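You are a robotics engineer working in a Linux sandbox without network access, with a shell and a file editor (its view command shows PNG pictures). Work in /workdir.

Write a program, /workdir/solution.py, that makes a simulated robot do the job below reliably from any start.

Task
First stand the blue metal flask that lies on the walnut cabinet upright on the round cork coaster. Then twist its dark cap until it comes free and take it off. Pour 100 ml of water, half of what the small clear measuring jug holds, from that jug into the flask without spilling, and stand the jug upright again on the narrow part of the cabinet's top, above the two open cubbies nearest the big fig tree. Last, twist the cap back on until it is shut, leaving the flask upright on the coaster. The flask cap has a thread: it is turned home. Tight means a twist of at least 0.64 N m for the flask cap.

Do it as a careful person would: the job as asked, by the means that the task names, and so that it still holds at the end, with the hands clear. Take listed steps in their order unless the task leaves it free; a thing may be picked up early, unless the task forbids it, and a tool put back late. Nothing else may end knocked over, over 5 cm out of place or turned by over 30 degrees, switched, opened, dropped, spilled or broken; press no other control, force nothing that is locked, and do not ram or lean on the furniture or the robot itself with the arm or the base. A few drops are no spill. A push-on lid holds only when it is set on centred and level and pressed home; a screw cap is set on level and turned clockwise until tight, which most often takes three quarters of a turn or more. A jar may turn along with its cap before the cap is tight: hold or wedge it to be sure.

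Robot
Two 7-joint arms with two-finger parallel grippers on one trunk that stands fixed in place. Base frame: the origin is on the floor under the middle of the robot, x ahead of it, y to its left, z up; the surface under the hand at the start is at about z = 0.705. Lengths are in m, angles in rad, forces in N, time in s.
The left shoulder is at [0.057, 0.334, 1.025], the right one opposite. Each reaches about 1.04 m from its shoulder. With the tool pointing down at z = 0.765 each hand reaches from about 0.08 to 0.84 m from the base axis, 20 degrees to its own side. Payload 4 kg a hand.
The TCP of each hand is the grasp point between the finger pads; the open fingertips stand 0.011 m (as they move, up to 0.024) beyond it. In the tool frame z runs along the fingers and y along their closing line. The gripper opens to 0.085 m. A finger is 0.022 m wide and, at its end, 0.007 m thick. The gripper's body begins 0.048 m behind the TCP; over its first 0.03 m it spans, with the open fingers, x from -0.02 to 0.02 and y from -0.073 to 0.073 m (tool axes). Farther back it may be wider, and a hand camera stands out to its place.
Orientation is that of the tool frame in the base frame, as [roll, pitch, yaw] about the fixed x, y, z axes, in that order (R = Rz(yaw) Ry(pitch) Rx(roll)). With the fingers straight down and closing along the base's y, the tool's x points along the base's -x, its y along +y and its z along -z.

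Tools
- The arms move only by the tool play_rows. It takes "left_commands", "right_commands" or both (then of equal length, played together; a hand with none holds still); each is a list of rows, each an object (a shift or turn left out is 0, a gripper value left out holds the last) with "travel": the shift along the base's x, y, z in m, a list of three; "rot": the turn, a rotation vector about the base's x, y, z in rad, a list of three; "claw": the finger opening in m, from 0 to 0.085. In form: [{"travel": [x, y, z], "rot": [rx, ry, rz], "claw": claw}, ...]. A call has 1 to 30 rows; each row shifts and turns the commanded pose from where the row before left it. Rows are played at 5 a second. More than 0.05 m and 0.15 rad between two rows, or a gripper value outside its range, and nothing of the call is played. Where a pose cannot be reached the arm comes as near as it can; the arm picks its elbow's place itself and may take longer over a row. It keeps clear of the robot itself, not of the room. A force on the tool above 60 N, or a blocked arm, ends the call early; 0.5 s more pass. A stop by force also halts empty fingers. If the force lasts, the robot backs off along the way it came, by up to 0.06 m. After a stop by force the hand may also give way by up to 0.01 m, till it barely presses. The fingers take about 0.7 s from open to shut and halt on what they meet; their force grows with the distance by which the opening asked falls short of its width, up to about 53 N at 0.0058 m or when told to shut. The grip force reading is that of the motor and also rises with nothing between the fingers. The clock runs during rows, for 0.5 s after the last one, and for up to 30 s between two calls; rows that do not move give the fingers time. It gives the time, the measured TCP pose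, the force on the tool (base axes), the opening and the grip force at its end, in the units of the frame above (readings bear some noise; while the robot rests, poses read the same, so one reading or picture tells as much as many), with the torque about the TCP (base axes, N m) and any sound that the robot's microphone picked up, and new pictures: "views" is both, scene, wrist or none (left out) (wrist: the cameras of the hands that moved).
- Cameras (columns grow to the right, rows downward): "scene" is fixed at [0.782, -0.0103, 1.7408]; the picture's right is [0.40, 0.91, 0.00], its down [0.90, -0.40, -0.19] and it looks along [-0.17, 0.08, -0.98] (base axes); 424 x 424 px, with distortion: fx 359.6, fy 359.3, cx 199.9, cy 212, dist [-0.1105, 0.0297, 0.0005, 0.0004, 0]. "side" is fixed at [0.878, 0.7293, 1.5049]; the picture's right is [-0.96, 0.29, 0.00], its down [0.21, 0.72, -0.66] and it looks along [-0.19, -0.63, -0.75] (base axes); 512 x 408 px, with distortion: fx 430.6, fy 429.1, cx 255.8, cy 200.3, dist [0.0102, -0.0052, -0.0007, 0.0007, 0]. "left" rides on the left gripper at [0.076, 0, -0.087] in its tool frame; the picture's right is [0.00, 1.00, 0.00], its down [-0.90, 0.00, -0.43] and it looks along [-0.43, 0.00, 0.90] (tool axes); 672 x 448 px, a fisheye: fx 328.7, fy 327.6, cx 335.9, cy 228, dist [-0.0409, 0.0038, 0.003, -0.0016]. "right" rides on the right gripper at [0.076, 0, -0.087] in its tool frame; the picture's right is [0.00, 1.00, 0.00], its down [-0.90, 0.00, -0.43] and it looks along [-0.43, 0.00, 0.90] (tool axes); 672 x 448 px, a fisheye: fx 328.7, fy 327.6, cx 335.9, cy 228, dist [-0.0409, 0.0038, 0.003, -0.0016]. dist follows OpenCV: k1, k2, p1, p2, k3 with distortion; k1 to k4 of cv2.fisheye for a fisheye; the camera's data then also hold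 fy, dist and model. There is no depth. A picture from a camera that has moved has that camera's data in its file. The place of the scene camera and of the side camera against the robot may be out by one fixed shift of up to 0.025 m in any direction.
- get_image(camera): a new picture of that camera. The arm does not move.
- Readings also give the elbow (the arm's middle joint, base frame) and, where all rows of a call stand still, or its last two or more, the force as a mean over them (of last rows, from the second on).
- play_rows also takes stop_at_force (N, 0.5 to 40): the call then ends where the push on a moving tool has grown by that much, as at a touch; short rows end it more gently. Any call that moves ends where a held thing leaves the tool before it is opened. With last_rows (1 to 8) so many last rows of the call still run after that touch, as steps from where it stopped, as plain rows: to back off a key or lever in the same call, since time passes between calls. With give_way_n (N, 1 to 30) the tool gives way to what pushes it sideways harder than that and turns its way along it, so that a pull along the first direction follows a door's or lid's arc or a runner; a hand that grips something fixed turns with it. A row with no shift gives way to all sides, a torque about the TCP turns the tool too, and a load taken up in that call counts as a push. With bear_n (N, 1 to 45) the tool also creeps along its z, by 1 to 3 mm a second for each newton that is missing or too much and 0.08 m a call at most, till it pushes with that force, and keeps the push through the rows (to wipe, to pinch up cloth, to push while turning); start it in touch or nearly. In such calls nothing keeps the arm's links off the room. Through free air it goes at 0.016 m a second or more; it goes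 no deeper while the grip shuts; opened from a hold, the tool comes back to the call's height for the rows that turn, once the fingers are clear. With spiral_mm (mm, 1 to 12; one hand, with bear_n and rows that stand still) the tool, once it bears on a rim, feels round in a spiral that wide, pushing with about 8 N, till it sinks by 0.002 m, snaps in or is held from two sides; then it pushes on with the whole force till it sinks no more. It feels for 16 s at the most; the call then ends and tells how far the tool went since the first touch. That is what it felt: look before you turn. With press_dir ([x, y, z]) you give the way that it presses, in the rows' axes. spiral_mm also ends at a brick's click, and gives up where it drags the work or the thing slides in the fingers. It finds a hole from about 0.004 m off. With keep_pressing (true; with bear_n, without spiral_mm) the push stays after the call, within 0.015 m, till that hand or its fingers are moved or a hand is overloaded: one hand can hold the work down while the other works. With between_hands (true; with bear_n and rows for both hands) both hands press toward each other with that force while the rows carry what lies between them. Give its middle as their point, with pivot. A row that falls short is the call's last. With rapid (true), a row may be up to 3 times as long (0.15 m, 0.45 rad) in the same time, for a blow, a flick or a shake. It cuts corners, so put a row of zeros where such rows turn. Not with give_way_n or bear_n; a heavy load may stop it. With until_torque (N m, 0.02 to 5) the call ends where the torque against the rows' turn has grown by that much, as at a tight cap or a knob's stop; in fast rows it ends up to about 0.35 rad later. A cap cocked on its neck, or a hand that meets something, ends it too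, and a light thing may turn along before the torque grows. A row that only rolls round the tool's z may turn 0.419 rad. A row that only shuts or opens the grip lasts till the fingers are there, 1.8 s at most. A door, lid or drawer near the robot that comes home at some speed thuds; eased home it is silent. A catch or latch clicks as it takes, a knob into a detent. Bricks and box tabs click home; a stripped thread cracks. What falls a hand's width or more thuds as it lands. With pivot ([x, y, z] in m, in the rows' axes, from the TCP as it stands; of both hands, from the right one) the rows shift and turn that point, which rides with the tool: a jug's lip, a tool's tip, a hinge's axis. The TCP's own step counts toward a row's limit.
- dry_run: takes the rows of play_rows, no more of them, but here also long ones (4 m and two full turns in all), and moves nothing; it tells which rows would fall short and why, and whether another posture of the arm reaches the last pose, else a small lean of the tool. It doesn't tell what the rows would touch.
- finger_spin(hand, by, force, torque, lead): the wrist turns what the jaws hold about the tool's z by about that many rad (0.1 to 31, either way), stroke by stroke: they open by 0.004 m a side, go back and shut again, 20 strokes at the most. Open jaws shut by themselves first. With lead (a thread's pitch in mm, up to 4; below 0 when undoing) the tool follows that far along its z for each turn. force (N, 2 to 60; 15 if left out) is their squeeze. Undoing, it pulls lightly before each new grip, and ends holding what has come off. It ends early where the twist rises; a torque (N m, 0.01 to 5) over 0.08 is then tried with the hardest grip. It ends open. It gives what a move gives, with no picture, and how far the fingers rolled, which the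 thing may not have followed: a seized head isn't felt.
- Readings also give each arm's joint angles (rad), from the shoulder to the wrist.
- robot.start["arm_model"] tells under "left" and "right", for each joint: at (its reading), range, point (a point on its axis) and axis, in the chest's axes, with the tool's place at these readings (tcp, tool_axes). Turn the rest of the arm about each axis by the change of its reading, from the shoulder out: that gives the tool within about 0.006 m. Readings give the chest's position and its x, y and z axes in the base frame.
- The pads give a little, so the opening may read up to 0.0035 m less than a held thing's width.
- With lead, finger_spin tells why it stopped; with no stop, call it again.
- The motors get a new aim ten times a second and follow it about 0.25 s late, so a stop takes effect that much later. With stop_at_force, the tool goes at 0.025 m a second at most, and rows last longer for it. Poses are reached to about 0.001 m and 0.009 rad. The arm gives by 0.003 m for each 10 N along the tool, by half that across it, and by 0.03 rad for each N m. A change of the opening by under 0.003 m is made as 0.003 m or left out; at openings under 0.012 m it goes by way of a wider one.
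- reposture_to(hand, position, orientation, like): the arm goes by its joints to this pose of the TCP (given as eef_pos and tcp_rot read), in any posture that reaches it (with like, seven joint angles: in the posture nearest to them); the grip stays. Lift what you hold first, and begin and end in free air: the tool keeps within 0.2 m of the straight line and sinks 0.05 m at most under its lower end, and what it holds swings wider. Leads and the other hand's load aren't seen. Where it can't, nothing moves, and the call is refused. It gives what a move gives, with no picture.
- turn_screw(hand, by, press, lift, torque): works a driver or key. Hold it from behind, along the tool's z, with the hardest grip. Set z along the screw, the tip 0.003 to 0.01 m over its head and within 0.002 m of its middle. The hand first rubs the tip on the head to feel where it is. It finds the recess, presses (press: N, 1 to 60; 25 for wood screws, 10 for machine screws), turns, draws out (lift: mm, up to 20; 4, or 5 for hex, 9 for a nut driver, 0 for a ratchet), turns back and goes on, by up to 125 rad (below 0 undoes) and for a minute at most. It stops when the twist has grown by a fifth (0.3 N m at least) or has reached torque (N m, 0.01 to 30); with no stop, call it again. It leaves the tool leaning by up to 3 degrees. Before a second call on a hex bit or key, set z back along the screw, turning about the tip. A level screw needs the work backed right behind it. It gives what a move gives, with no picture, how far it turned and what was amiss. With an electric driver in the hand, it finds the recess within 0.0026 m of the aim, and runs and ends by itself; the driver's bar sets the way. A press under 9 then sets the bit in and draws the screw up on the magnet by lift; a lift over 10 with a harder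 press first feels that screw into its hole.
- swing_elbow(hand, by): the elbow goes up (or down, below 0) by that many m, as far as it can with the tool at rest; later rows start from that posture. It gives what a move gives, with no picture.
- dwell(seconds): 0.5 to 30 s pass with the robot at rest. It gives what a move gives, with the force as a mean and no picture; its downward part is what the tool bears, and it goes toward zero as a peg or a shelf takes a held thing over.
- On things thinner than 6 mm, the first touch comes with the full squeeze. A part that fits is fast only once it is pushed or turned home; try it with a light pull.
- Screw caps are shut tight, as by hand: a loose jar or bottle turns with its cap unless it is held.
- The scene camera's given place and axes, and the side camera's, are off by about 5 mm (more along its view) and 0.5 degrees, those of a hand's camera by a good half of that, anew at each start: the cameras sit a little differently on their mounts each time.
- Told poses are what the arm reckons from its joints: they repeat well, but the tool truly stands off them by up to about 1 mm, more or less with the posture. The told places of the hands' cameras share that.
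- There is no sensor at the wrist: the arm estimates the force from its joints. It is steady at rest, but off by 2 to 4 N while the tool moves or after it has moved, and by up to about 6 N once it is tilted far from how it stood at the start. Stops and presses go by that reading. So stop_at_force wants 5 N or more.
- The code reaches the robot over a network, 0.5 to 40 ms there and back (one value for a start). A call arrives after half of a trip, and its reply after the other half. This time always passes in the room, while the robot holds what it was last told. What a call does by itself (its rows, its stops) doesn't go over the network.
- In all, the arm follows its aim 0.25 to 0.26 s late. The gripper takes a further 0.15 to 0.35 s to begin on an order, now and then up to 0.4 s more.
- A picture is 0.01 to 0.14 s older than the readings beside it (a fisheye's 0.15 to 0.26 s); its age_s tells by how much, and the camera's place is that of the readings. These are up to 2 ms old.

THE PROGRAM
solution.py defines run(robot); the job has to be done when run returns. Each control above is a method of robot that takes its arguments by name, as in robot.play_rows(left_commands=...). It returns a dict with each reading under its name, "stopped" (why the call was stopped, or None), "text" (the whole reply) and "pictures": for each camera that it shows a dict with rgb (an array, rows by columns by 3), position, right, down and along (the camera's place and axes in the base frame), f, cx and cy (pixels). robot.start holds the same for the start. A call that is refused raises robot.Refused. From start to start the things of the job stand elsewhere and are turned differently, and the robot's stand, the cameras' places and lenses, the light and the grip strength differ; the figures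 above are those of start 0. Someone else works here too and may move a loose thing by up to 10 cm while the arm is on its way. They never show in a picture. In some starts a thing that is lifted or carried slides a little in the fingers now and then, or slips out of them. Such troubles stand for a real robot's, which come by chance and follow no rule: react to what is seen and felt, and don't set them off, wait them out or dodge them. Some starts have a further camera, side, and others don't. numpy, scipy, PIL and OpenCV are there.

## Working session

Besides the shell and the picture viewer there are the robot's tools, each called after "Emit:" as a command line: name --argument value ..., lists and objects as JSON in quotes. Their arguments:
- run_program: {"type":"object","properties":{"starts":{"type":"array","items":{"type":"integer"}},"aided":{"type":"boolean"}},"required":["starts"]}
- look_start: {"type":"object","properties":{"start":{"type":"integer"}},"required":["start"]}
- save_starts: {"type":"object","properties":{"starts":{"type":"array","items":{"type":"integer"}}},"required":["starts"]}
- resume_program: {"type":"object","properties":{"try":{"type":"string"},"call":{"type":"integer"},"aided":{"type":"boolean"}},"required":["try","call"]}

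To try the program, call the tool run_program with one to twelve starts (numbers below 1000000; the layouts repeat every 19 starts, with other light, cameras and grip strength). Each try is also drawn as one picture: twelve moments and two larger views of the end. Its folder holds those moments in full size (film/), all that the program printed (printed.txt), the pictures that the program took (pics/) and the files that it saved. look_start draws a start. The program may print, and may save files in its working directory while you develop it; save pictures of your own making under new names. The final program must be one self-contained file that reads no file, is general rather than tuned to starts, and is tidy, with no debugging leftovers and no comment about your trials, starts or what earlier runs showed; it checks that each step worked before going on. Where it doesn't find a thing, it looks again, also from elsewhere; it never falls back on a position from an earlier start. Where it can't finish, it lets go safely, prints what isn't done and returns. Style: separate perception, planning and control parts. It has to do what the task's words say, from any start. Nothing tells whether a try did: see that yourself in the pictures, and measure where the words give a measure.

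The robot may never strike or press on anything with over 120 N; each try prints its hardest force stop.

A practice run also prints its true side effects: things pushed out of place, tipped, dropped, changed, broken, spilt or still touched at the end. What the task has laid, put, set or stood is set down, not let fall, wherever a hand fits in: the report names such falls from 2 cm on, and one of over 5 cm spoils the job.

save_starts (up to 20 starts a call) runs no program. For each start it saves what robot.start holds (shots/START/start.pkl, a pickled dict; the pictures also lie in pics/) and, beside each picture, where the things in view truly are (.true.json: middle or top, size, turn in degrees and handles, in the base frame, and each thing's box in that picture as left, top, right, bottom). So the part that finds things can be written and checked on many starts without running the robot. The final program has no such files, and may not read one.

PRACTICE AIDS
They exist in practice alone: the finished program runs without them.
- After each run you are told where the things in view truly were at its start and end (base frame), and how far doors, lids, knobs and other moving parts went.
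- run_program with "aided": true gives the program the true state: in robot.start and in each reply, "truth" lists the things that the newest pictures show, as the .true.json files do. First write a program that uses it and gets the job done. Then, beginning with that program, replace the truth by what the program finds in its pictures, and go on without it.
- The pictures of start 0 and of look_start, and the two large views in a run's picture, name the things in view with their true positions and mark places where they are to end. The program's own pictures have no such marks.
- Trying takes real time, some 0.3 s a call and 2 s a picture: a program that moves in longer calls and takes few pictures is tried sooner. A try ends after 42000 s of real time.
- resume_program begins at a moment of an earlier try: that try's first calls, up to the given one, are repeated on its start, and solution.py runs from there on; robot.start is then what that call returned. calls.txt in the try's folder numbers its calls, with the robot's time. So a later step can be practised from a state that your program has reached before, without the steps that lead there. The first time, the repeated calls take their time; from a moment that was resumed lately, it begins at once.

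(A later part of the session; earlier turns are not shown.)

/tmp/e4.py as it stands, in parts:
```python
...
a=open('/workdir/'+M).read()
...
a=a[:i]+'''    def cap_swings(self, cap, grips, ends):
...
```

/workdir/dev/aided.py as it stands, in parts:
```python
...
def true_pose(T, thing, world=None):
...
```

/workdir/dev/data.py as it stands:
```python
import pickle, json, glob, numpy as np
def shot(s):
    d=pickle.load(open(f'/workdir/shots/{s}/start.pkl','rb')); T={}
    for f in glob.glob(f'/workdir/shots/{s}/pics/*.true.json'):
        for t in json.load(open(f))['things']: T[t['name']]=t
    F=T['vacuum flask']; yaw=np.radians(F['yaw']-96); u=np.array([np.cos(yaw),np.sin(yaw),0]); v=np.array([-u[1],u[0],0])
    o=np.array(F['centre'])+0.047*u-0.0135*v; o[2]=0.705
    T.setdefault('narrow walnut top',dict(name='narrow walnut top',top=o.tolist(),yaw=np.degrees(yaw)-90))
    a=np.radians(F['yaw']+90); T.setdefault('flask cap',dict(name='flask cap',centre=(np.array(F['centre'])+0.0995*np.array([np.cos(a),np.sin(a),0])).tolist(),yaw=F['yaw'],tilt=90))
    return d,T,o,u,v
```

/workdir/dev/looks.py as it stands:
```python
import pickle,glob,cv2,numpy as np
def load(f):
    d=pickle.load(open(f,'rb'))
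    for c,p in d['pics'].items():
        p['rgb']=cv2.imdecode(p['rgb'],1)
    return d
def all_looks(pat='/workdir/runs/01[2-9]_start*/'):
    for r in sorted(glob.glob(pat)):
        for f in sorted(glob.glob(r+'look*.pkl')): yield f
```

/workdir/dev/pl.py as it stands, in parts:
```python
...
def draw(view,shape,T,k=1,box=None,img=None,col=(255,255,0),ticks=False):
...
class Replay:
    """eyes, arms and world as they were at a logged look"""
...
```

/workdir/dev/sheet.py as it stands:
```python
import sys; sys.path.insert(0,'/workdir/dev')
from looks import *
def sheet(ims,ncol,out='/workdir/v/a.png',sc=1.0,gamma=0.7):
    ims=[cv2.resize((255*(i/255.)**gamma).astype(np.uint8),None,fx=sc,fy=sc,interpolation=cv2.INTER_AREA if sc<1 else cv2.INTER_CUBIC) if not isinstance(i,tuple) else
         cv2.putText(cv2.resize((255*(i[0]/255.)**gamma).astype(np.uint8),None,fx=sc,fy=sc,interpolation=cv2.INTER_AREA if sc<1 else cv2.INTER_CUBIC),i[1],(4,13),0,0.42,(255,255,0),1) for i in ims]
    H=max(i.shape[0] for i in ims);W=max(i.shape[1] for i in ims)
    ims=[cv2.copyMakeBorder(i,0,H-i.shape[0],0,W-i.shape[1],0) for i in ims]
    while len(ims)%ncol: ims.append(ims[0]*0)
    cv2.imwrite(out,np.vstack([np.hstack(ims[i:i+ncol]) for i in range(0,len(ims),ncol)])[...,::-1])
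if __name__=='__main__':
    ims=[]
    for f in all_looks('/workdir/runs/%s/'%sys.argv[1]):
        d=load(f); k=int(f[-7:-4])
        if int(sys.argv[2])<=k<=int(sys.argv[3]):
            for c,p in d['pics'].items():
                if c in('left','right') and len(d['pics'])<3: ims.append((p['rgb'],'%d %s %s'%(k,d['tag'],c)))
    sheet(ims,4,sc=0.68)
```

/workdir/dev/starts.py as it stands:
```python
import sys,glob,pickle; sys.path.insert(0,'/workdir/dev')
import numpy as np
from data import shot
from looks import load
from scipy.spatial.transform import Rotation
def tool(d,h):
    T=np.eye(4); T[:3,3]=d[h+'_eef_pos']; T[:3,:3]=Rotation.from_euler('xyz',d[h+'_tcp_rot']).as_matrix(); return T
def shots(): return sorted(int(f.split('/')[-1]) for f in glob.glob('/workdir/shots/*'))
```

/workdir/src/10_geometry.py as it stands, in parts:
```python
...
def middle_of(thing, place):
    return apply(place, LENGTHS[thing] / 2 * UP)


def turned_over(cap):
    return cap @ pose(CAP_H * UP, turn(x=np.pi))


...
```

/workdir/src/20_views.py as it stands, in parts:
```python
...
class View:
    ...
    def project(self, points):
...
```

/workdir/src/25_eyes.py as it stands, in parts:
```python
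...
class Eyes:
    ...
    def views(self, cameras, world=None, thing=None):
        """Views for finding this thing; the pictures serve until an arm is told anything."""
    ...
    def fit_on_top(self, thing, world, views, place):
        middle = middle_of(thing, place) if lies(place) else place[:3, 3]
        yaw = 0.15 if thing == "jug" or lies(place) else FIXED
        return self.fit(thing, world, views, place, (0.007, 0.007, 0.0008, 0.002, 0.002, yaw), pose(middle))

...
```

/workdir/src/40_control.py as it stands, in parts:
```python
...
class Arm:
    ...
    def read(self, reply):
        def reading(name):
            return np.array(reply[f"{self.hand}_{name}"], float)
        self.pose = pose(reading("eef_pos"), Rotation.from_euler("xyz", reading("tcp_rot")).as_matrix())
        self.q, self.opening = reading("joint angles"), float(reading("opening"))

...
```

```bash
cd /workdir; cat dev/t_cap.py; cat dev/pl.py | head -90; cat dev/capline.py; ls runs | tail -30
```

```text
"""locates the cap anew in logged looks: t_cap.py MODE run..; MODE none = no prior, prior = as logged"""
exec(open('/workdir/dev/pl.py').read())
import re
mode=sys.argv[1]
for run in sys.argv[2:]:
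    got=[]
    for l in [l for l in open(run+'/log.txt') if 'locate cap' in l]:
        k=int(re.search(r'look(\d+)',l)[1]); r=Replay(run,k); T=r.T.get('flask cap')
        if not T: continue
        c=np.array(T['centre']); v=r.eyes.views([r.cam],r.world,'cap')[0]
        key=(r.cam,tuple((v.place[:3,3]/0.03).round()),T['tilt'],tuple((c/0.03).round()))
        if key in got: continue
        got.append(key)
        if mode=='none': r.world.cap=None
        fits=[]; f0=r.eyes.fit_on_top
        def spy(*a): fits.append(f0(*a)); return fits[-1]
        r.eyes.fit_on_top=spy; t0=time.time(); P=r.eyes.locate('cap',r.world,r.cam)
        out='NONE' if P is None else 'tilt %d yaw %d err %s sc %.2f n%d'%(np.degrees(lean(P)),np.degrees(bearing(P[:3,2])),np.round(1e3*(middle_of('cap',P)-c)).astype(int),fits[-1].score,fits[-1].count)
        if P is not None: out+=' other %.1f vs %.1f'%(f0('cap',r.world,[v],turned_over(P)).evidence,fits[-1].evidence)
        bad=P is not None and (abs(np.degrees(lean(P))-T['tilt'])>20 or np.linalg.norm(middle_of('cap',P)-c)>0.015)
        print(run[5:],k,r.cam[0],'d%.2f'%np.linalg.norm(c-v.place[:3,3]),'vis' if v.shows(c[None])[0] else 'hid','true t%d y%d |'%(T['tilt'],T['yaw']),out,'%.1fs'%(time.time()-t0),'BAD'*int(bad),flush=True)
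"""loads the program's parts for offline work"""
import sys,glob,os; sys.path.insert(0,'/workdir/dev')
for f in sorted(glob.glob('/workdir/src/[0-9]*.py')): exec(compile(open(f).read(),f,'exec'))
from starts import tool,shots
from data import shot
from looks import load,all_looks
from sheet import sheet
import time,pickle
np.set_printoptions(precision=4,suppress=True,linewidth=220)
def told(p): return pose(p['position'],Rotation.from_matrix(np.array([p['right'],p['down'],p['along']]).T).as_matrix())
def unproject(v,uv):
    uv=np.asarray(uv,float); xy=(uv-v.centre)/v.focal; rd=np.linalg.norm(xy,axis=-1); th=rd.copy()
    for _ in range(15): th=rd/np.polyval([*v.dist[::-1],1],th**2)
    return np.concatenate([xy*(np.sin(th)/rd)[...,None],np.cos(th)[...,None]],-1)@v.place[:3,:3].T
def draw(view,shape,T,k=1,box=None,img=None,col=(255,255,0),ticks=False):
    o=Outline(view,shape,T[None]); 
    im=cv2.resize(np.clip(view.rgb,0,255).astype(np.uint8),None,fx=k,fy=k,interpolation=cv2.INTER_CUBIC) if img is None else img
    r=np.tanh(o.responses(np.array([-.5,0,.5]),1.5)[0].max(-1))
    for p,n,s,q in zip(o.pixels[0],o.normals[0],o.shown[0],r):
        if not np.isfinite(p).all(): continue
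        c=tuple(int(x) for x in np.rint((p+.5)*k-.5))
        cv2.circle(im,c,0 if k<2 else 1,(col if q>0.5 else (255,0,0)) if s else (0,0,255),-1)
        if ticks: cv2.line(im,c,tuple(int(x) for x in c+n*5),(255,0,255))
    if box:
        P=o.pixels[0]*k; c=(P.min(0)+P.max(0))/2; x0,y0=np.clip(c-np.array(box)/2,0,np.maximum(np.array(im.shape[1::-1])-box,0)).astype(int); im=im[y0:y0+box[1],x0:x0+box[0]]
    return im
MOUNT=pose(CAMERA_AT,np.column_stack([[0,1,0],np.cross(CAMERA_ALONG,[0,1,0]),CAMERA_ALONG]))
import functools
def mount_of(p):
    f=Fit([View(p,MOUNT)],lambda x:(finger_edges,nudged(np.eye(4),x,MOUNT)),[.002,.002,.0035]+[.004]*3)
    return inverse(f.pose)@MOUNT
@functools.cache
def mounts(run):
    d=load(run+'/look000.pkl'); return {h:mount_of(d['pics'][h]) for h in HANDS}
def hview(f,h,d=None):
    d=d or load(f); return View(d['pics'][h],d['arms'][h]['pose']@mounts(os.path.dirname(f))[h])
_src=open('/workdir/dev/aided.py').read(); exec(_src[_src.index('NAMES='):_src.index('class Spy')]); exec(_src[_src.index('def true_pose'):_src.index('class Eyes')])
def ortho(v,T,ex,ey,o,w,h,res,gain=2.2,step=0.01):
    a=np.arange(w[0],w[1],res); b=np.arange(h[1],h[0],-res)
    P=np.asarray(o,float)+a[None,:,None]*np.asarray(ex)+b[:,None,None]*np.asarray(ey)
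    im=np.clip(v.colours(v.project(P@T[:3,:3].T+T[:3,3]))*gain,0,255).astype(np.uint8).copy()
    for x in np.arange(np.ceil(w[0]/step)*step,w[1],step):
        i=int(round((x-w[0])/res))
        if round(x*1000)%20==0: cv2.putText(im,'%d'%round(x*1000),(i-10,im.shape[0]-4),0,0.35,(255,255,0))
        for y in np.arange(np.ceil(h[0]/step)*step,h[1],step):
            j=int(round((h[1]-y)/res)); cv2.circle(im,(i,j),0,(255,255,0),-1)
            if x<w[0]+step: cv2.putText(im,'%d'%round(y*1000),(2,j+3),0,0.35,(255,255,0))
    return im
class Replay:
    """eyes, arms and world as they were at a logged look"""
    def __init__(s,run,k):
        s.d=d=load('%s/look%03d.pkl'%(run,k)); d0=load(run+'/look000.pkl'); s.start=dict(d0['start'],pictures=d0['pics']); s.arms={}
        s.arms.update({h:Arm(s,h,s.arms) for h in HANDS}); s.eyes=e=Eyes.__new__(Eyes); e.robot,e.arms,e.water,e.scene,e.mounts,e.taken_at=s,s.arms,d['water'],d['scene'],d['mounts'],0
        e.pictures=dict(d['pics']) if k else d0['pics']; s.T=d['truth']; s.cam=d['hand']
        for h,a in s.arms.items():
            x=d['arms'][h]; a.pose,a.q,a.opening=x['pose'],x['q'],x['opening']; a.grip=x['grip'] and Grip(x['grip'][0],x['grip'][1],0.08,0.06)
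        if d['world']: s.world=World(Cabinet(standing(d['world']['cabinet'][0],bearing(d['world']['cabinet'][1])))); s.world.__dict__.update({k:v for k,v in d['world'].items() if k!='cabinet'})
def job_at(run,k,n=None):
    """a Job in the state of look k, with the arms as they were after call n"""
    import re
    r=Replay(run,k); j=Job.__new__(Job); j.arms,j.eyes,j.world=r.arms,r.eyes,r.world
    f=run+'/log.txt' if os.path.exists(run+'/log.txt') else run+'/printed.txt'
    for m in re.finditer(r'#(\d+) t\S+ \w+ (\w) n.*? o([\d.]+) .*? q(\[.*?\])',open(f).read()):
        if n and int(m[1])<=n:
            a=j.arms['left' if m[2]=='l' else 'right']; a.q=np.array(eval(m[4])); a.pose=a.chain.forward(a.q[None])[0][0]; a.opening=float(m[3])
    for a in j.arms.values(): a.aim=a.pose
    return j
"""the cap's story in a run: capline.py run from to"""
import sys,re
run,a,b=sys.argv[1],int(sys.argv[2]),int(sys.argv[3])
for i,l in enumerate(open(run+'/log.txt').read().splitlines(),1):
    if a<=i<=b:
        l=re.sub(r' F\[.*?\] M\[.*?\]','',l); l=re.sub(r' q\[.*?\]','',l); l=re.sub(r' oM\[.*?\]','',l); l=l.replace('; the commanded pose is now the measured one','')
        print(i,l[:230])
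023_start66
023_start68
023_start69
023_start77
023_start78
023_start79
024_start42
024_start62
024_start68
024_start82
024_start83
024_start84
024_start85
024_start86
024_start88
024_start90
024_start92
024_start95
025_start19
025_start20
025_start21
025_start22
025_start25
025_start26
025_start27
025_start28
025_start29
025_start31
025_start33
025_start36
```

```bash
cd /workdir; cat dev/aided.py; cat dev/ed.py; cat dev/mocks.sh
```

```text
# ---- development only: truth in place of perception, and a log of views ----
import pickle, time as _time
DEV_LOG=[]
NAMES=dict(jug='measuring jug',cap='flask cap',flask='vacuum flask'); CENTRES=dict(jug=(-0.0145,0,0.0725),cap=(0,0,0.0205),flask=(0,0,0.1015))
class Spy:
    def __init__(s, robot):
        s.r=robot; s.start=robot.start; s.Refused=robot.Refused; s.truth={}; s.t=0; s.n=0; s.note(robot.start); s.prev={}; s.arms={}
    def note(s, rep):
        if isinstance(rep.get('truth'),list):
            for t in rep['truth']: s.truth[t['name']]=t
        s.t=rep.get('time_s',s.t)
    def __getattr__(s, name):
        f=getattr(s.r,name)
        def call(**kw):
            try: rep=f(**kw)
            except s.Refused as e: print('  REFUSED',name,e); raise
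            s.note(rep); s.n+=1
            if 'spiral_mm' in kw or 'sound' in rep.get('text','').lower(): print('  TEXT',[l for l in rep.get('text','').splitlines() if not l.startswith(('left_','right_','chest','time_s'))])
            if name!='get_image' and kw.get('seconds')!=0.5:
                h=kw.get('hand') or ('left' if 'left_commands' in kw else 'right')
                rows=kw.get(h+'_commands',[])
                ch=''
                for k,t in s.truth.items():
                    if 'centre' in t:
                        v=(tuple(t['centre']),t.get('yaw',0),t.get('tilt',0))
                        if s.prev.get(k)!=v: ch+=' %s%s y%.0f t%d'%(k.split()[-1],t['centre'],v[1],v[2])
                        s.prev[k]=v
                Tt=pose(rep[h+'_eef_pos'],Rotation.from_euler('xyz',rep[h+'_tcp_rot']).as_matrix()); a=s.arms.get(h)
                if a and a.grip and NAMES[a.grip.thing] in s.truth:
                    t=s.truth[dict(jug='measuring jug',cap='flask cap',flask='vacuum flask')[a.grip.thing]]
                    E=Tt@inverse(a.grip.tool); c=apply(E,dict(jug=(-0.0145,0,0.0725),cap=(0,0,0.0205),flask=(0,0,0.1015))[a.grip.thing])
                    ch=' HELD %s d%s dt%d'%(a.grip.thing,np.round(1000*(np.array(t['centre'])-c)@Tt[:3,:3]).astype(int).tolist(),t['tilt']-np.degrees(lean(E)))+(' dy%d'%np.degrees(wrap(rad(t['yaw'])-bearing(-E[:3,0]))) if a.grip.thing=='jug' else '')+' |'+ch
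                if 'until_torque' in kw: ch=' oM%s'%rep[other(h)+'_moment']+ch
                if a and rows: ch=' lag%s'%np.round(1000*(Tt[:3,3]-a.aim[:3,3]-sum(np.array(r.get('travel',[0,0,0.])) for r in rows))).astype(int).tolist()+ch
                print('  #%d t%.1f %s %s n%d %s o%.4f F%s M%s%s%s q%s |%s'%(s.n,s.t,name[:4],h[0],len(rows),rep[h+'_eef_pos'],rep[h+'_opening'],rep[h+'_force'],rep[h+'_moment'],' STOP '+str(rep['stopped'])[:110] if rep['stopped'] else '',''.join(' SOUND '+str(rep[k]) for k in rep if 'sound' in k),np.round(rep[h+'_joint angles'],2).tolist(),ch))
            return rep
        return call
def true_pose(T, thing, world=None):
    if thing!='cap' and NAMES.get(thing,thing) not in T: return None
    if thing=='coaster': return pose([*T['coaster']['centre'][:2],TOP_Z+COASTER_H])
    if thing=='jug':
        t=T['measuring jug']; y=rad(t['yaw']+180); return standing(np.array([*t['centre'][:2],t['foot_top_z'][0] if t['foot_top_z'][0]>0.708 else TOP_Z])+0.0145*level(y),y)
    if thing=='cap' and 'flask cap' not in T: return None
    if thing=='cap':
        t=T['flask cap']; P=standing([*t['centre'][:2],TOP_Z])
        return P if t['tilt']<45 else turned_over(P) if t['tilt']>135 else lying('cap',np.array(t['centre']),rad(t['yaw']+90))
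    F=T['vacuum flask']; c=np.array(F['centre'])
    if F['tilt']>45:
        a=level(rad(F['yaw']+90)); return pose(c-0.1015*a,np.column_stack([-UP,np.cross(a,-UP),a]))
    z=c[2]-0.1015
    return standing([c[0],c[1],TOP_Z+COASTER_H if abs(z-0.711)<0.0025 else TOP_Z if abs(z-TOP_Z)<0.0025 else z])
class Eyes(Eyes):
    """the real eyes, with a log"""
    def __init__(s, robot, arms): s.fits=[]; super().__init__(robot,arms); robot.arms=arms; s.logged=-1; s.log('start',None,None)
    def log(s, tag, world, hand):
        k=len(DEV_LOG); DEV_LOG.append(tag)
        new={c:dict(p,rgb=cv2.imencode('.png',p['rgb'])[1]) for c,p in s.pictures.items() if c!='side'}
        with open('look%03d.pkl'%k,'wb') as f:
            pickle.dump(dict(tag=tag,hand=hand,truth=dict(s.robot.truth),t=s.robot.t,pics={c:p for c,p in new.items() if hand in (None,c,'both')},water=s.water,scene=s.scene,mounts=s.mounts,
                world=world and dict(world.__dict__,cabinet=(world.cabinet.origin,world.cabinet.back)),start=None if k else {a:b for a,b in s.robot.start.items() if a!='pictures'},
                arms={h:dict(pose=a.pose,q=a.q,opening=a.opening,grip=a.grip and (a.grip.thing,a.grip.tool)) for h,a in s.arms.items()}),f)
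        return k
    def fit(s,*a,**k):
        f=super().fit(*a,**k); s.fits.append(f); return f
    def locate(s, thing, world, camera, anywhere=False):
        s.fits=[]; t0=_time.time(); r=super().locate(thing,world,camera,anywhere); f=s.fits[-1] if r is not None else max(s.fits,key=lambda f:f.score*(f.count>=35),default=None); known=getattr(world,thing); out=''
        def d(A,B): return '%s a%.0f'%(np.round(1000*(apply(A,0.1*UP*lies(A))-apply(B,0.1*UP*lies(B)))).astype(int).tolist(),np.degrees(gap(A,B)[1]))
        if r is not None:
            out+=' d%.2f at %s'%(s.distance(camera,r),r[:3,3].round(3).tolist())
            if known is not None: out+=' moved '+d(r,known)
            if s.robot.truth and true_pose(s.robot.truth,thing) is not None: out+=' ERR '+d(r,true_pose(s.robot.truth,thing))
        print('  look%d locate %s %s %s %s%s (%.1fs)'%(s.log('locate '+thing,world,camera),thing,camera,'NONE' if r is None else 'ok','%.2f n%d'%(f.score,f.count) if f else '-',out,_time.time()-t0))
        return r
    def track(s, thing, world, arm, cameras):
        s.fits=[]; t0=_time.time(); r=super().track(thing,world,arm,cameras); f=next((f for f in s.fits if f.pose is r),max(s.fits,key=lambda f:f.evidence)); out=' slide %s a%.1f'%(np.round(1000*(apply(f.pose,arm.grip.tool[:3,3])-arm.pose[:3,3])@arm.pose[:3,:3]).astype(int).tolist(),np.degrees(gap(f.pose,arm.held)[1]))
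        t=s.robot.truth.get(NAMES[thing])
        if t: out+=' ERR %s dt%.1f'%(np.round(1000*(apply(f.pose,CENTRES[thing])-t['centre'])@arm.pose[:3,:3]).astype(int).tolist(),np.degrees(lean(f.pose))-t['tilt'])+(' dy%.0f'%np.degrees(wrap(bearing(-f.pose[:3,0])-rad(t['yaw']))) if thing=='jug' else '')
        print('  look%d track %s %s %s %.2f n%d lean %.1f%s (%.1fs)'%(s.log('track '+thing,world,'both' if len(cameras)>1 else arm.hand),thing,arm.hand,'NONE' if r is None else 'ok',f.score,f.count,np.degrees(lean(f.pose)),out,_time.time()-t0))
        return r
    def refine(s, world):
        a,b=world.cabinet,s.scene; super().refine(world); print('  look%d refine cabinet'%s.log('refine',world,None),(1e3*(world.cabinet.origin-a.origin)).round(1),'scene',(1e3*(s.scene-b)[:3,3]).round(1))
    def gauge(s, world, camera):
        r=super().gauge(world,camera); print('  look%d gauge'%s.log('gauge',world,camera),camera,r,'level %.1f'%(1e3*s.water)); return r
    def capped(s, world, cameras):
        r=super().capped(world,cameras); print('  look%d capped'%s.log('capped',world,'both'),r); return r
class Job(Job):
    def next_step(s):
        t0=_time.time(); r=super().next_step(); print('STEP',r and r.__name__,'worker',s.worker and s.worker.hand,'t%.0f'%s.eyes.robot.t); return r
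_run=run
def run(robot):
    t0=_time.time()
    import io,sys
    if type(robot).__name__=='Mock': return _run(Spy(robot))
    try:
        with open('log.txt','w',buffering=1) as f, contextlib.redirect_stdout(f): _run(Spy(robot))
    finally: print(' '.join(l.strip() for l in open('log.txt') if not l.startswith(('  ','STEP')))[:600],'real %.0f s'%(_time.time()-t0))
def sub(f,a,b,n=1):
    s=open('/workdir/'+f).read(); assert a in s,(f,a); open('/workdir/'+f,'w').write(s.replace(a,b) if n==0 else s.replace(a,b,n))
J,M,C,PL,G,V,PE,EY='src/50_job.py','src/35_moves.py','src/40_control.py','src/30_plan.py','src/10_geometry.py','src/20_views.py','src/22_shapes.py','src/25_eyes.py'
CR='src/45_crew.py'
#!/bin/bash
# mocks.sh from to
export OMP_NUM_THREADS=1 OPENBLAS_NUM_THREADS=1; cd /workdir
python3 dev/mock.py $(seq $1 2 $2) > /tmp/s1.txt 2>&1 &
python3 dev/mock.py $(seq $(($1+1)) 2 $2) > /tmp/s2.txt 2>&1; wait
cat /tmp/s1.txt /tmp/s2.txt | sort -n | cut -c1-${3:-330}
```

```bash
cd /workdir; for r in runs/025_*; do grep -h 'locate cap' $r/log.txt | sed "s|^|${r#runs/025_start} |" ; done | awk '{print}' | cut -c1-170 | grep -v 'ERR \[-\?[0-9], -\?[0-9], -\?[0-9]\] a[0-9] ' | head -120
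```

```text
20   look40 locate cap left NONE 0.56 n27 (9.6s)
20   look41 locate cap right NONE 0.37 n75 (1.3s)
20   look42 locate cap scene NONE 0.41 n44 (13.2s)
20   look43 locate cap right NONE 0.36 n75 (4.7s)
20   look44 locate cap scene NONE 0.40 n38 (6.2s)
20   look45 locate cap left NONE 0.39 n45 (8.8s)
20   look46 locate cap scene ok 0.50 n38 d1.06 at [0.77, 0.097, 0.705] ERR [-306, -227, -33] a110 (9.9s)
20   look47 locate cap left NONE 0.05 n75 (3.4s)
20   look48 locate cap scene NONE 0.18 n49 (2.1s)
20   look68 locate cap left NONE 0.00 n0 (2.3s)
20   look70 locate cap left NONE 0.46 n75 (2.9s)
20   look87 locate cap left NONE 0.00 n0 (2.4s)
20   look105 locate cap left NONE 0.00 n1 (3.1s)
20   look123 locate cap left NONE 0.00 n0 (2.5s)
20   look125 locate cap left NONE 0.45 n75 (3.1s)
20   look142 locate cap left NONE 0.00 n0 (2.3s)
20   look160 locate cap left NONE 0.00 n0 (2.3s)
20   look178 locate cap left NONE 0.00 n0 (2.1s)
20   look180 locate cap left NONE 0.45 n75 (3.7s)
20   look197 locate cap left NONE 0.00 n1 (2.0s)
20   look215 locate cap left NONE 0.00 n2 (2.2s)
20   look217 locate cap left NONE 0.45 n75 (3.5s)
20   look234 locate cap left NONE 0.00 n0 (2.0s)
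20   look236 locate cap left NONE 0.45 n75 (2.9s)
21   look45 locate cap left NONE 0.61 n23 (12.3s)
22   look40 locate cap left NONE 0.48 n24 (9.2s)
25   look63 locate cap right ok 0.54 n75 d0.30 at [0.481, -0.369, 0.738] moved [-40, -156, 0] a177 ERR [-39, -156, 0] a176 (3.6s)
25   look65 locate cap right ok 0.71 n73 d0.22 at [0.483, -0.369, 0.738] moved [-4, 2, 0] a4 ERR [-44, -154, 0] a180 (2.8s)
25   look74 locate cap left ok 0.62 n75 d0.77 at [0.66, -0.391, 0.738] ERR [23, 92, -8] a128 (8.1s)
27   look52 locate cap left NONE 0.48 n12 (3.4s)
27   look53 locate cap right NONE 0.49 n23 (1.3s)
27   look54 locate cap scene NONE 0.48 n23 (5.8s)
27   look55 locate cap right NONE 0.44 n54 (3.2s)
27   look56 locate cap scene NONE 0.49 n23 (3.5s)
27   look57 locate cap left NONE 0.28 n38 (8.4s)
27   look58 locate cap scene NONE 0.47 n23 (8.5s)
27   look59 locate cap left NONE 0.28 n40 (4.1s)
27   look60 locate cap scene NONE 0.49 n21 (3.3s)
27   look61 locate cap right NONE 0.44 n54 (4.1s)
27   look62 locate cap scene NONE 0.48 n20 (2.6s)
27   look63 locate cap right NONE 0.30 n42 (4.5s)
27   look64 locate cap scene NONE 0.48 n20 (4.2s)
27   look65 locate cap left NONE 0.40 n16 (4.3s)
27   look66 locate cap scene NONE 0.22 n75 (3.7s)
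27   look73 locate cap scene NONE 0.22 n75 (0.6s)
27   look74 locate cap right NONE 0.51 n15 (4.9s)
27   look75 locate cap scene NONE 0.40 n31 (4.1s)
27   look76 locate cap left NONE 0.29 n75 (8.3s)
27   look77 locate cap scene NONE 0.37 n31 (4.6s)
27   look78 locate cap left NONE 0.31 n46 (4.8s)
27   look79 locate cap scene NONE 0.40 n31 (2.4s)
27   look80 locate cap right NONE 0.50 n25 (3.7s)
27   look81 locate cap scene NONE 0.52 n20 (3.3s)
27   look82 locate cap right NONE 0.32 n40 (5.0s)
27   look83 locate cap scene NONE 0.50 n20 (3.4s)
27   look84 locate cap left NONE 0.24 n47 (5.5s)
27   look85 locate cap scene NONE 0.22 n75 (3.4s)
27   look94 locate cap left NONE 0.51 n15 (6.1s)
27   look95 locate cap right NONE 0.36 n52 (1.3s)
27   look96 locate cap scene NONE 0.42 n21 (5.4s)
27   look97 locate cap right NONE 0.09 n41 (3.6s)
27   look98 locate cap scene NONE 0.43 n21 (2.9s)
27   look99 locate cap left NONE 0.23 n60 (8.1s)
27   look100 locate cap scene NONE 0.47 n23 (5.2s)
27   look101 locate cap left NONE 0.34 n54 (3.2s)
27   look102 locate cap scene NONE 0.49 n21 (2.5s)
27   look103 locate cap right NONE 0.50 n20 (3.6s)
27   look104 locate cap scene NONE 0.44 n35 (2.7s)
27   look105 locate cap right NONE 0.30 n44 (4.0s)
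27   look106 locate cap scene NONE 0.49 n21 (3.2s)
27   look107 locate cap left NONE 0.39 n17 (7.0s)
27   look108 locate cap scene NONE 0.22 n75 (3.0s)
27   look113 locate cap scene NONE 0.22 n75 (0.6s)
27   look114 locate cap right NONE 0.41 n16 (4.5s)
27   look115 locate cap scene NONE 0.46 n33 (2.9s)
27   look116 locate cap left NONE 0.27 n75 (4.9s)
27   look117 locate cap scene NONE 0.40 n32 (3.0s)
27   look118 locate cap left NONE 0.36 n54 (3.1s)
27   look119 locate cap scene NONE 0.45 n33 (3.1s)
27   look120 locate cap right NONE 0.51 n24 (2.9s)
27   look121 locate cap scene NONE 0.49 n21 (2.2s)
27   look122 locate cap right NONE 0.31 n44 (4.0s)
27   look123 locate cap scene NONE 0.49 n21 (3.3s)
27   look124 locate cap left NONE 0.59 n17 (6.0s)
27   look125 locate cap scene NONE 0.21 n75 (4.6s)
27   look134 locate cap left NONE 0.53 n18 (4.8s)
27   look135 locate cap right NONE 0.41 n24 (0.9s)
27   look136 locate cap scene NONE 0.42 n21 (7.1s)
27   look137 locate cap right NONE 0.44 n54 (5.9s)
27   look138 locate cap scene NONE 0.42 n21 (2.7s)
27   look139 locate cap left NONE 0.28 n36 (6.9s)
27   look140 locate cap scene NONE 0.43 n23 (7.1s)
27   look141 locate cap left NONE 0.34 n54 (4.2s)
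27   look142 locate cap scene NONE 0.50 n21 (3.4s)
27   look143 locate cap right NONE 0.51 n16 (2.6s)
27   look144 locate cap scene NONE 0.45 n42 (2.5s)
27   look145 locate cap right NONE 0.32 n40 (4.3s)
27   look146 locate cap scene NONE 0.49 n21 (3.3s)
27   look147 locate cap left NONE 0.24 n62 (4.8s)
27   look148 locate cap scene NONE 0.22 n75 (4.7s)
27   look153 locate cap scene NONE 0.22 n75 (0.7s)
27   look154 locate cap right NONE 0.56 n15 (3.8s)
27   look155 locate cap scene NONE 0.46 n33 (2.2s)
27   look156 locate cap left NONE 0.27 n75 (4.4s)
27   look157 locate cap scene NONE 0.40 n33 (3.2s)
27   look158 locate cap left NONE 0.35 n53 (3.3s)
27   look159 locate cap scene NONE 0.46 n33 (2.4s)
27   look160 locate cap right NONE 0.48 n28 (3.2s)
27   look161 locate cap scene NONE 0.49 n21 (2.5s)
27   look162 locate cap right NONE 0.36 n36 (4.3s)
27   look163 locate cap scene NONE 0.50 n20 (2.9s)
27   look164 locate cap left NONE 0.23 n39 (4.6s)
27   look165 locate cap scene NONE 0.22 n75 (3.2s)
27   look174 locate cap left NONE 0.53 n14 (4.5s)
27   look175 locate cap right NONE 0.34 n52 (1.1s)
27   look176 locate cap scene NONE 0.44 n21 (5.3s)
27   look177 locate cap right NONE 0.12 n35 (3.8s)
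27   look178 locate cap scene NONE 0.46 n23 (2.5s)
27   look179 locate cap left NONE 0.22 n43 (7.8s)
27   look180 locate cap scene NONE 0.45 n22 (6.2s)
```

```bash
cd /workdir; n=$(grep -n 'look65 ' runs/025_start25/log.txt | cut -d: -f1); python3 dev/capline.py runs/025_start25 $((n-25)) $((n+30))
```

```text
220 Trouble: the cap slipped out.
221   #208 t366.1 play r n10 [0.6303, -0.4615, 0.8479] o0.0853 | lag[0, 1, 1] flask[0.973, -0.068, 0.813] y-104 t1 cap[0.477, -0.387, 0.738] y-16 t90
222   #209 t367.5 play l n1 [0.9726, -0.0671, 0.7714] o0.0853 | lag[0, 1, 0] flask[0.972, -0.067, 0.812] y-104 t0
223   #210 t370.0 play l n10 [0.8827, -0.0285, 0.7916] o0.0853 | lag[0, 0, 0]
224   #211 t373.8 play r n15 [0.7567, -0.2559, 0.9792] o0.0853 | lag[0, -1, 0]
225   #212 t376.4 play l n5 [0.8549, -0.0164, 0.9118] o0.0853 | lag[0, 0, 0]
226   #213 t379.9 repo l n0 [0.9161, 0.0617, 0.9134] o0.0853 |
227   #214 t383.4 repo l n0 [0.8521, 0.2349, 0.926] o0.0853 |
228   look54 locate flask left ok 0.63 n123 d0.50 at [0.973, -0.067, 0.711] moved [-2, 1, 0] a0 ERR [1, 0, 0] a0 (3.1s)
229   look55 locate jug left ok 0.52 n195 d0.57 at [0.814, -0.17, 0.705] moved [1, -1, 0] a1 ERR [2, 0, 0] a1 (1.9s)
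230   look56 locate coaster scene ok 0.73 n47 d1.04 at [0.971, -0.068, 0.711] moved [0, 1, 0] a0 ERR [-1, 2, 0] a0 (2.4s)
231   look57 capped False
232   #219 t388.3 play r n6 [0.7073, -0.1933, 0.952] o0.0853 | lag[0, -1, -1]
233   look58 locate jug right ok 0.62 n176 d0.38 at [0.813, -0.17, 0.705] moved [0, 0, 0] a0 ERR [1, 1, 0] a0 (2.2s)
234   look59 locate coaster right ok 0.67 n49 d0.47 at [0.971, -0.07, 0.711] moved [0, 0, 0] a0 ERR [-1, 0, 0] a0 (0.0s)
235   #222 t391.4 play r n6 [0.8701, -0.0981, 0.9584] o0.0853 | lag[0, 0, -1]
236   look60 locate flask right ok 0.64 n121 d0.38 at [0.972, -0.067, 0.711] moved [-3, 1, 0] a0 ERR [0, 0, 0] a0 (2.6s)
237   look61 locate coaster right ok 0.73 n45 d0.38 at [0.972, -0.07, 0.711] moved [1, 0, 0] a0 ERR [0, 0, 0] a0 (0.1s)
238   look62 locate cap left ok 0.71 n75 d0.84 at [0.474, -0.407, 0.738] ERR [1, 0, 0] a1 (8.6s)
239   #226 t403.7 play r n25 [0.4283, -0.4003, 0.9209] o0.0853 | lag[-1, -1, -2]
240   #227 t404.6 play r n2 [0.4293, -0.3985, 0.9222] o0.0853 | lag[0, 0, 0]
241   look63 locate cap right ok 0.54 n75 d0.30 at [0.481, -0.369, 0.738] moved [-40, -156, 0] a177 ERR [-39, -156, 0] a176 (3.6s)
242   look64 locate coaster right NONE 0.00 n6 (0.0s)
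243   #230 t415.8 play r n30 [0.456, -0.4362, 0.8437] o0.0853 | lag[0, 0, -1] drawer[0.481, -0.566, 0.622] y0 t0
244   #231 t418.1 play r n9 [0.4635, -0.447, 0.822] o0.0853 | lag[0, 0, 0]
245   look65 locate cap right ok 0.71 n73 d0.22 at [0.483, -0.369, 0.738] moved [-4, 2, 0] a4 ERR [-44, -154, 0] a180 (2.8s)
246   #234 t422.4 play r n13 [0.4761, -0.3898, 0.7396] o0.0853 | lag[0, 0, -1]
247   #235 t424.2 play r n1 [0.4763, -0.39, 0.7395] o0.0653 | lag[0, 0, -1]
248   #236 t431.5 play r n30 [0.6802, -0.4256, 0.784] o0.0139 STOP stopped in row 30 (right hand): the held thing left the tool | lag[-1, 0, -1] HELD cap d[-69, -21, 16] dt166 | cap[0.659, -0.385, 0.725] y107 t180
249 Trouble: the cap slipped out of the right hand.
250   #237 t433.4 play r n1 [0.6801, -0.4258, 0.784] o0.0853 | lag[0, 0, 0]
251   #238 t435.9 play r n10 [0.603, -0.4213, 0.8485] o0.0853 | lag[0, 0, 1]
252   #239 t438.4 play r n9 [0.758, -0.2562, 0.9794] o0.0853 | lag[1, -1, 0]
253   #240 t439.4 play l n2 [0.8531, 0.2335, 0.9256] o0.0853 | lag[0, -1, 0]
254   look66 locate flask left ok 0.63 n123 d0.50 at [0.972, -0.067, 0.711] moved [0, 0, 0] a0 ERR [0, 0, 0] a0 (3.8s)
255   look67 locate jug left ok 0.51 n195 d0.57 at [0.814, -0.17, 0.705] moved [1, 0, 0] a1 ERR [2, 0, 0] a0 (0.9s)
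256   look68 locate coaster scene ok 0.73 n46 d1.04 at [0.971, -0.068, 0.711] moved [-1, 1, 0] a0 ERR [-1, 2, 0] a0 (1.7s)
257   look69 capped False
258   #245 t443.5 play r n6 [0.7068, -0.1919, 0.9542] o0.0853 | lag[0, 1, 1]
259   look70 locate jug right ok 0.62 n176 d0.38 at [0.813, -0.169, 0.705] moved [0, 0, 0] a0 ERR [1, 1, 0] a0 (3.6s)
260   look71 locate coaster right ok 0.66 n49 d0.47 at [0.971, -0.069, 0.711] moved [-1, 1, 0] a0 ERR [-1, 1, 0] a0 (0.0s)
261   #248 t446.5 play r n6 [0.8677, -0.0966, 0.9587] o0.0853 | lag[0, 0, 0]
262   look72 locate flask right ok 0.65 n121 d0.38 at [0.972, -0.067, 0.711] moved [0, 0, 0] a0 ERR [0, 0, 0] a0 (4.0s)
263   look73 locate coaster right ok 0.74 n45 d0.38 at [0.971, -0.069, 0.711] moved [0, 0, 0] a0 ERR [-1, 1, 0] a0 (0.0s)
264   look74 locate cap left ok 0.62 n75 d0.77 at [0.66, -0.391, 0.738] ERR [23, 92, -8] a128 (8.1s)
265   #252 t457.1 play r n23 [0.6129, -0.3684, 0.9224] o0.0853 | lag[0, -1, 0]
266   look75 locate cap right ok 0.77 n69 d0.29 at [0.657, -0.385, 0.746] moved [-24, -92, 8] a128 ERR [-2, 0, 0] a0 (3.5s)
267   look76 locate coaster right NONE 0.11 n72 (0.3s)
268   #255 t469.4 repo r n0 [0.543, -0.4126, 0.8762] o0.0853 |
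269   #256 t473.9 repo r n0 [0.5234, -0.4403, 0.867] o0.0853 |
270   #257 t478.4 repo r n0 [0.5396, -0.4228, 0.8785] o0.0853 |
271   #258 t482.9 repo r n0 [0.5513, -0.3487, 0.9044] o0.0853 |
272   #259 t484.6 play r n5 [0.5813, -0.3496, 0.7846] o0.0853 | lag[0, 0, 0]
273   look77 locate cap right ok 0.74 n69 d0.18 at [0.659, -0.385, 0.746] moved [2, 0, 0] a0 ERR [0, 0, 0] a0 (3.1s)
274   #262 t488.9 play r n12 [0.6565, -0.3847, 0.7269] o0.0853 | lag[0, -1, 0]
275   #263 t490.7 play r n1 [0.6564, -0.3846, 0.7272] o0.0655 | lag[0, -1, 0] cap[0.659, -0.385, 0.726] y107 t180
```

```bash
cd /workdir; cat > /tmp/a.py <<'E'
exec(open('/workdir/dev/pl.py').read())
ims=[]
for k in (62,63,65):
    r=Replay('runs/025_start25',k); v=r.eyes.views([r.cam],r.world,'cap')[0]
    P=true_pose(r.T,'cap'); 
    fs=[r.eyes.fit_on_top('cap',r.world,[v],Q) for Q in (P,turned_over(P))]
    print(k,[(round(f.score,2),f.count,round(f.evidence,1)) for f in fs], r.T['flask cap'])
    kk=6 if k==62 else 3
    c=v.project(middle_of('cap',P))*kk
    im=cv2.resize(np.clip(v.rgb*1.6,0,255).astype(np.uint8),None,fx=kk,fy=kk,interpolation=cv2.INTER_CUBIC)
    x,y=c.astype(int)
    ims.append(im[max(y-200,0):y+200,max(x-200,0):x+200])
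    for f in fs: ims.append(draw(v,cap_edges,f.pose,kk,img=im.copy())[max(y-200,0):y+200,max(x-200,0):x+200])
from PIL import Image
ims=[cv2.resize(i,(400,400)) for i in ims]
Image.fromarray(np.vstack([np.hstack(ims[i:i+3]) for i in (0,3,6)])).save('v/a.png')
E
OMP_NUM_THREADS=1 python3 /tmp/a.py
```

```text
62 [(np.float64(0.71), 75, np.float64(37.8)), (np.float64(0.17), 71, np.float64(-7.9))] {'name': 'flask cap', 'centre': [0.477, -0.387, 0.738], 'size': [0.066, 0.066, 0.041], 'yaw': -16.0, 'tilt': 90, 'foot_top_z': [0.693, 0.783]}
63 [(np.float64(0.47), 49, np.float64(13.3)), (np.float64(0.55), 75, np.float64(24.0))] {'name': 'flask cap', 'centre': [0.477, -0.387, 0.738], 'size': [0.066, 0.066, 0.041], 'yaw': -16.0, 'tilt': 90, 'foot_top_z': [0.693, 0.783]}
65 [(np.float64(0.8), 69, np.float64(42.5)), (np.float64(0.71), 73, np.float64(36.7))] {'name': 'flask cap', 'centre': [0.477, -0.387, 0.738], 'size': [0.066, 0.066, 0.041], 'yaw': -16.0, 'tilt': 90, 'foot_top_z': [0.693, 0.783]}
```

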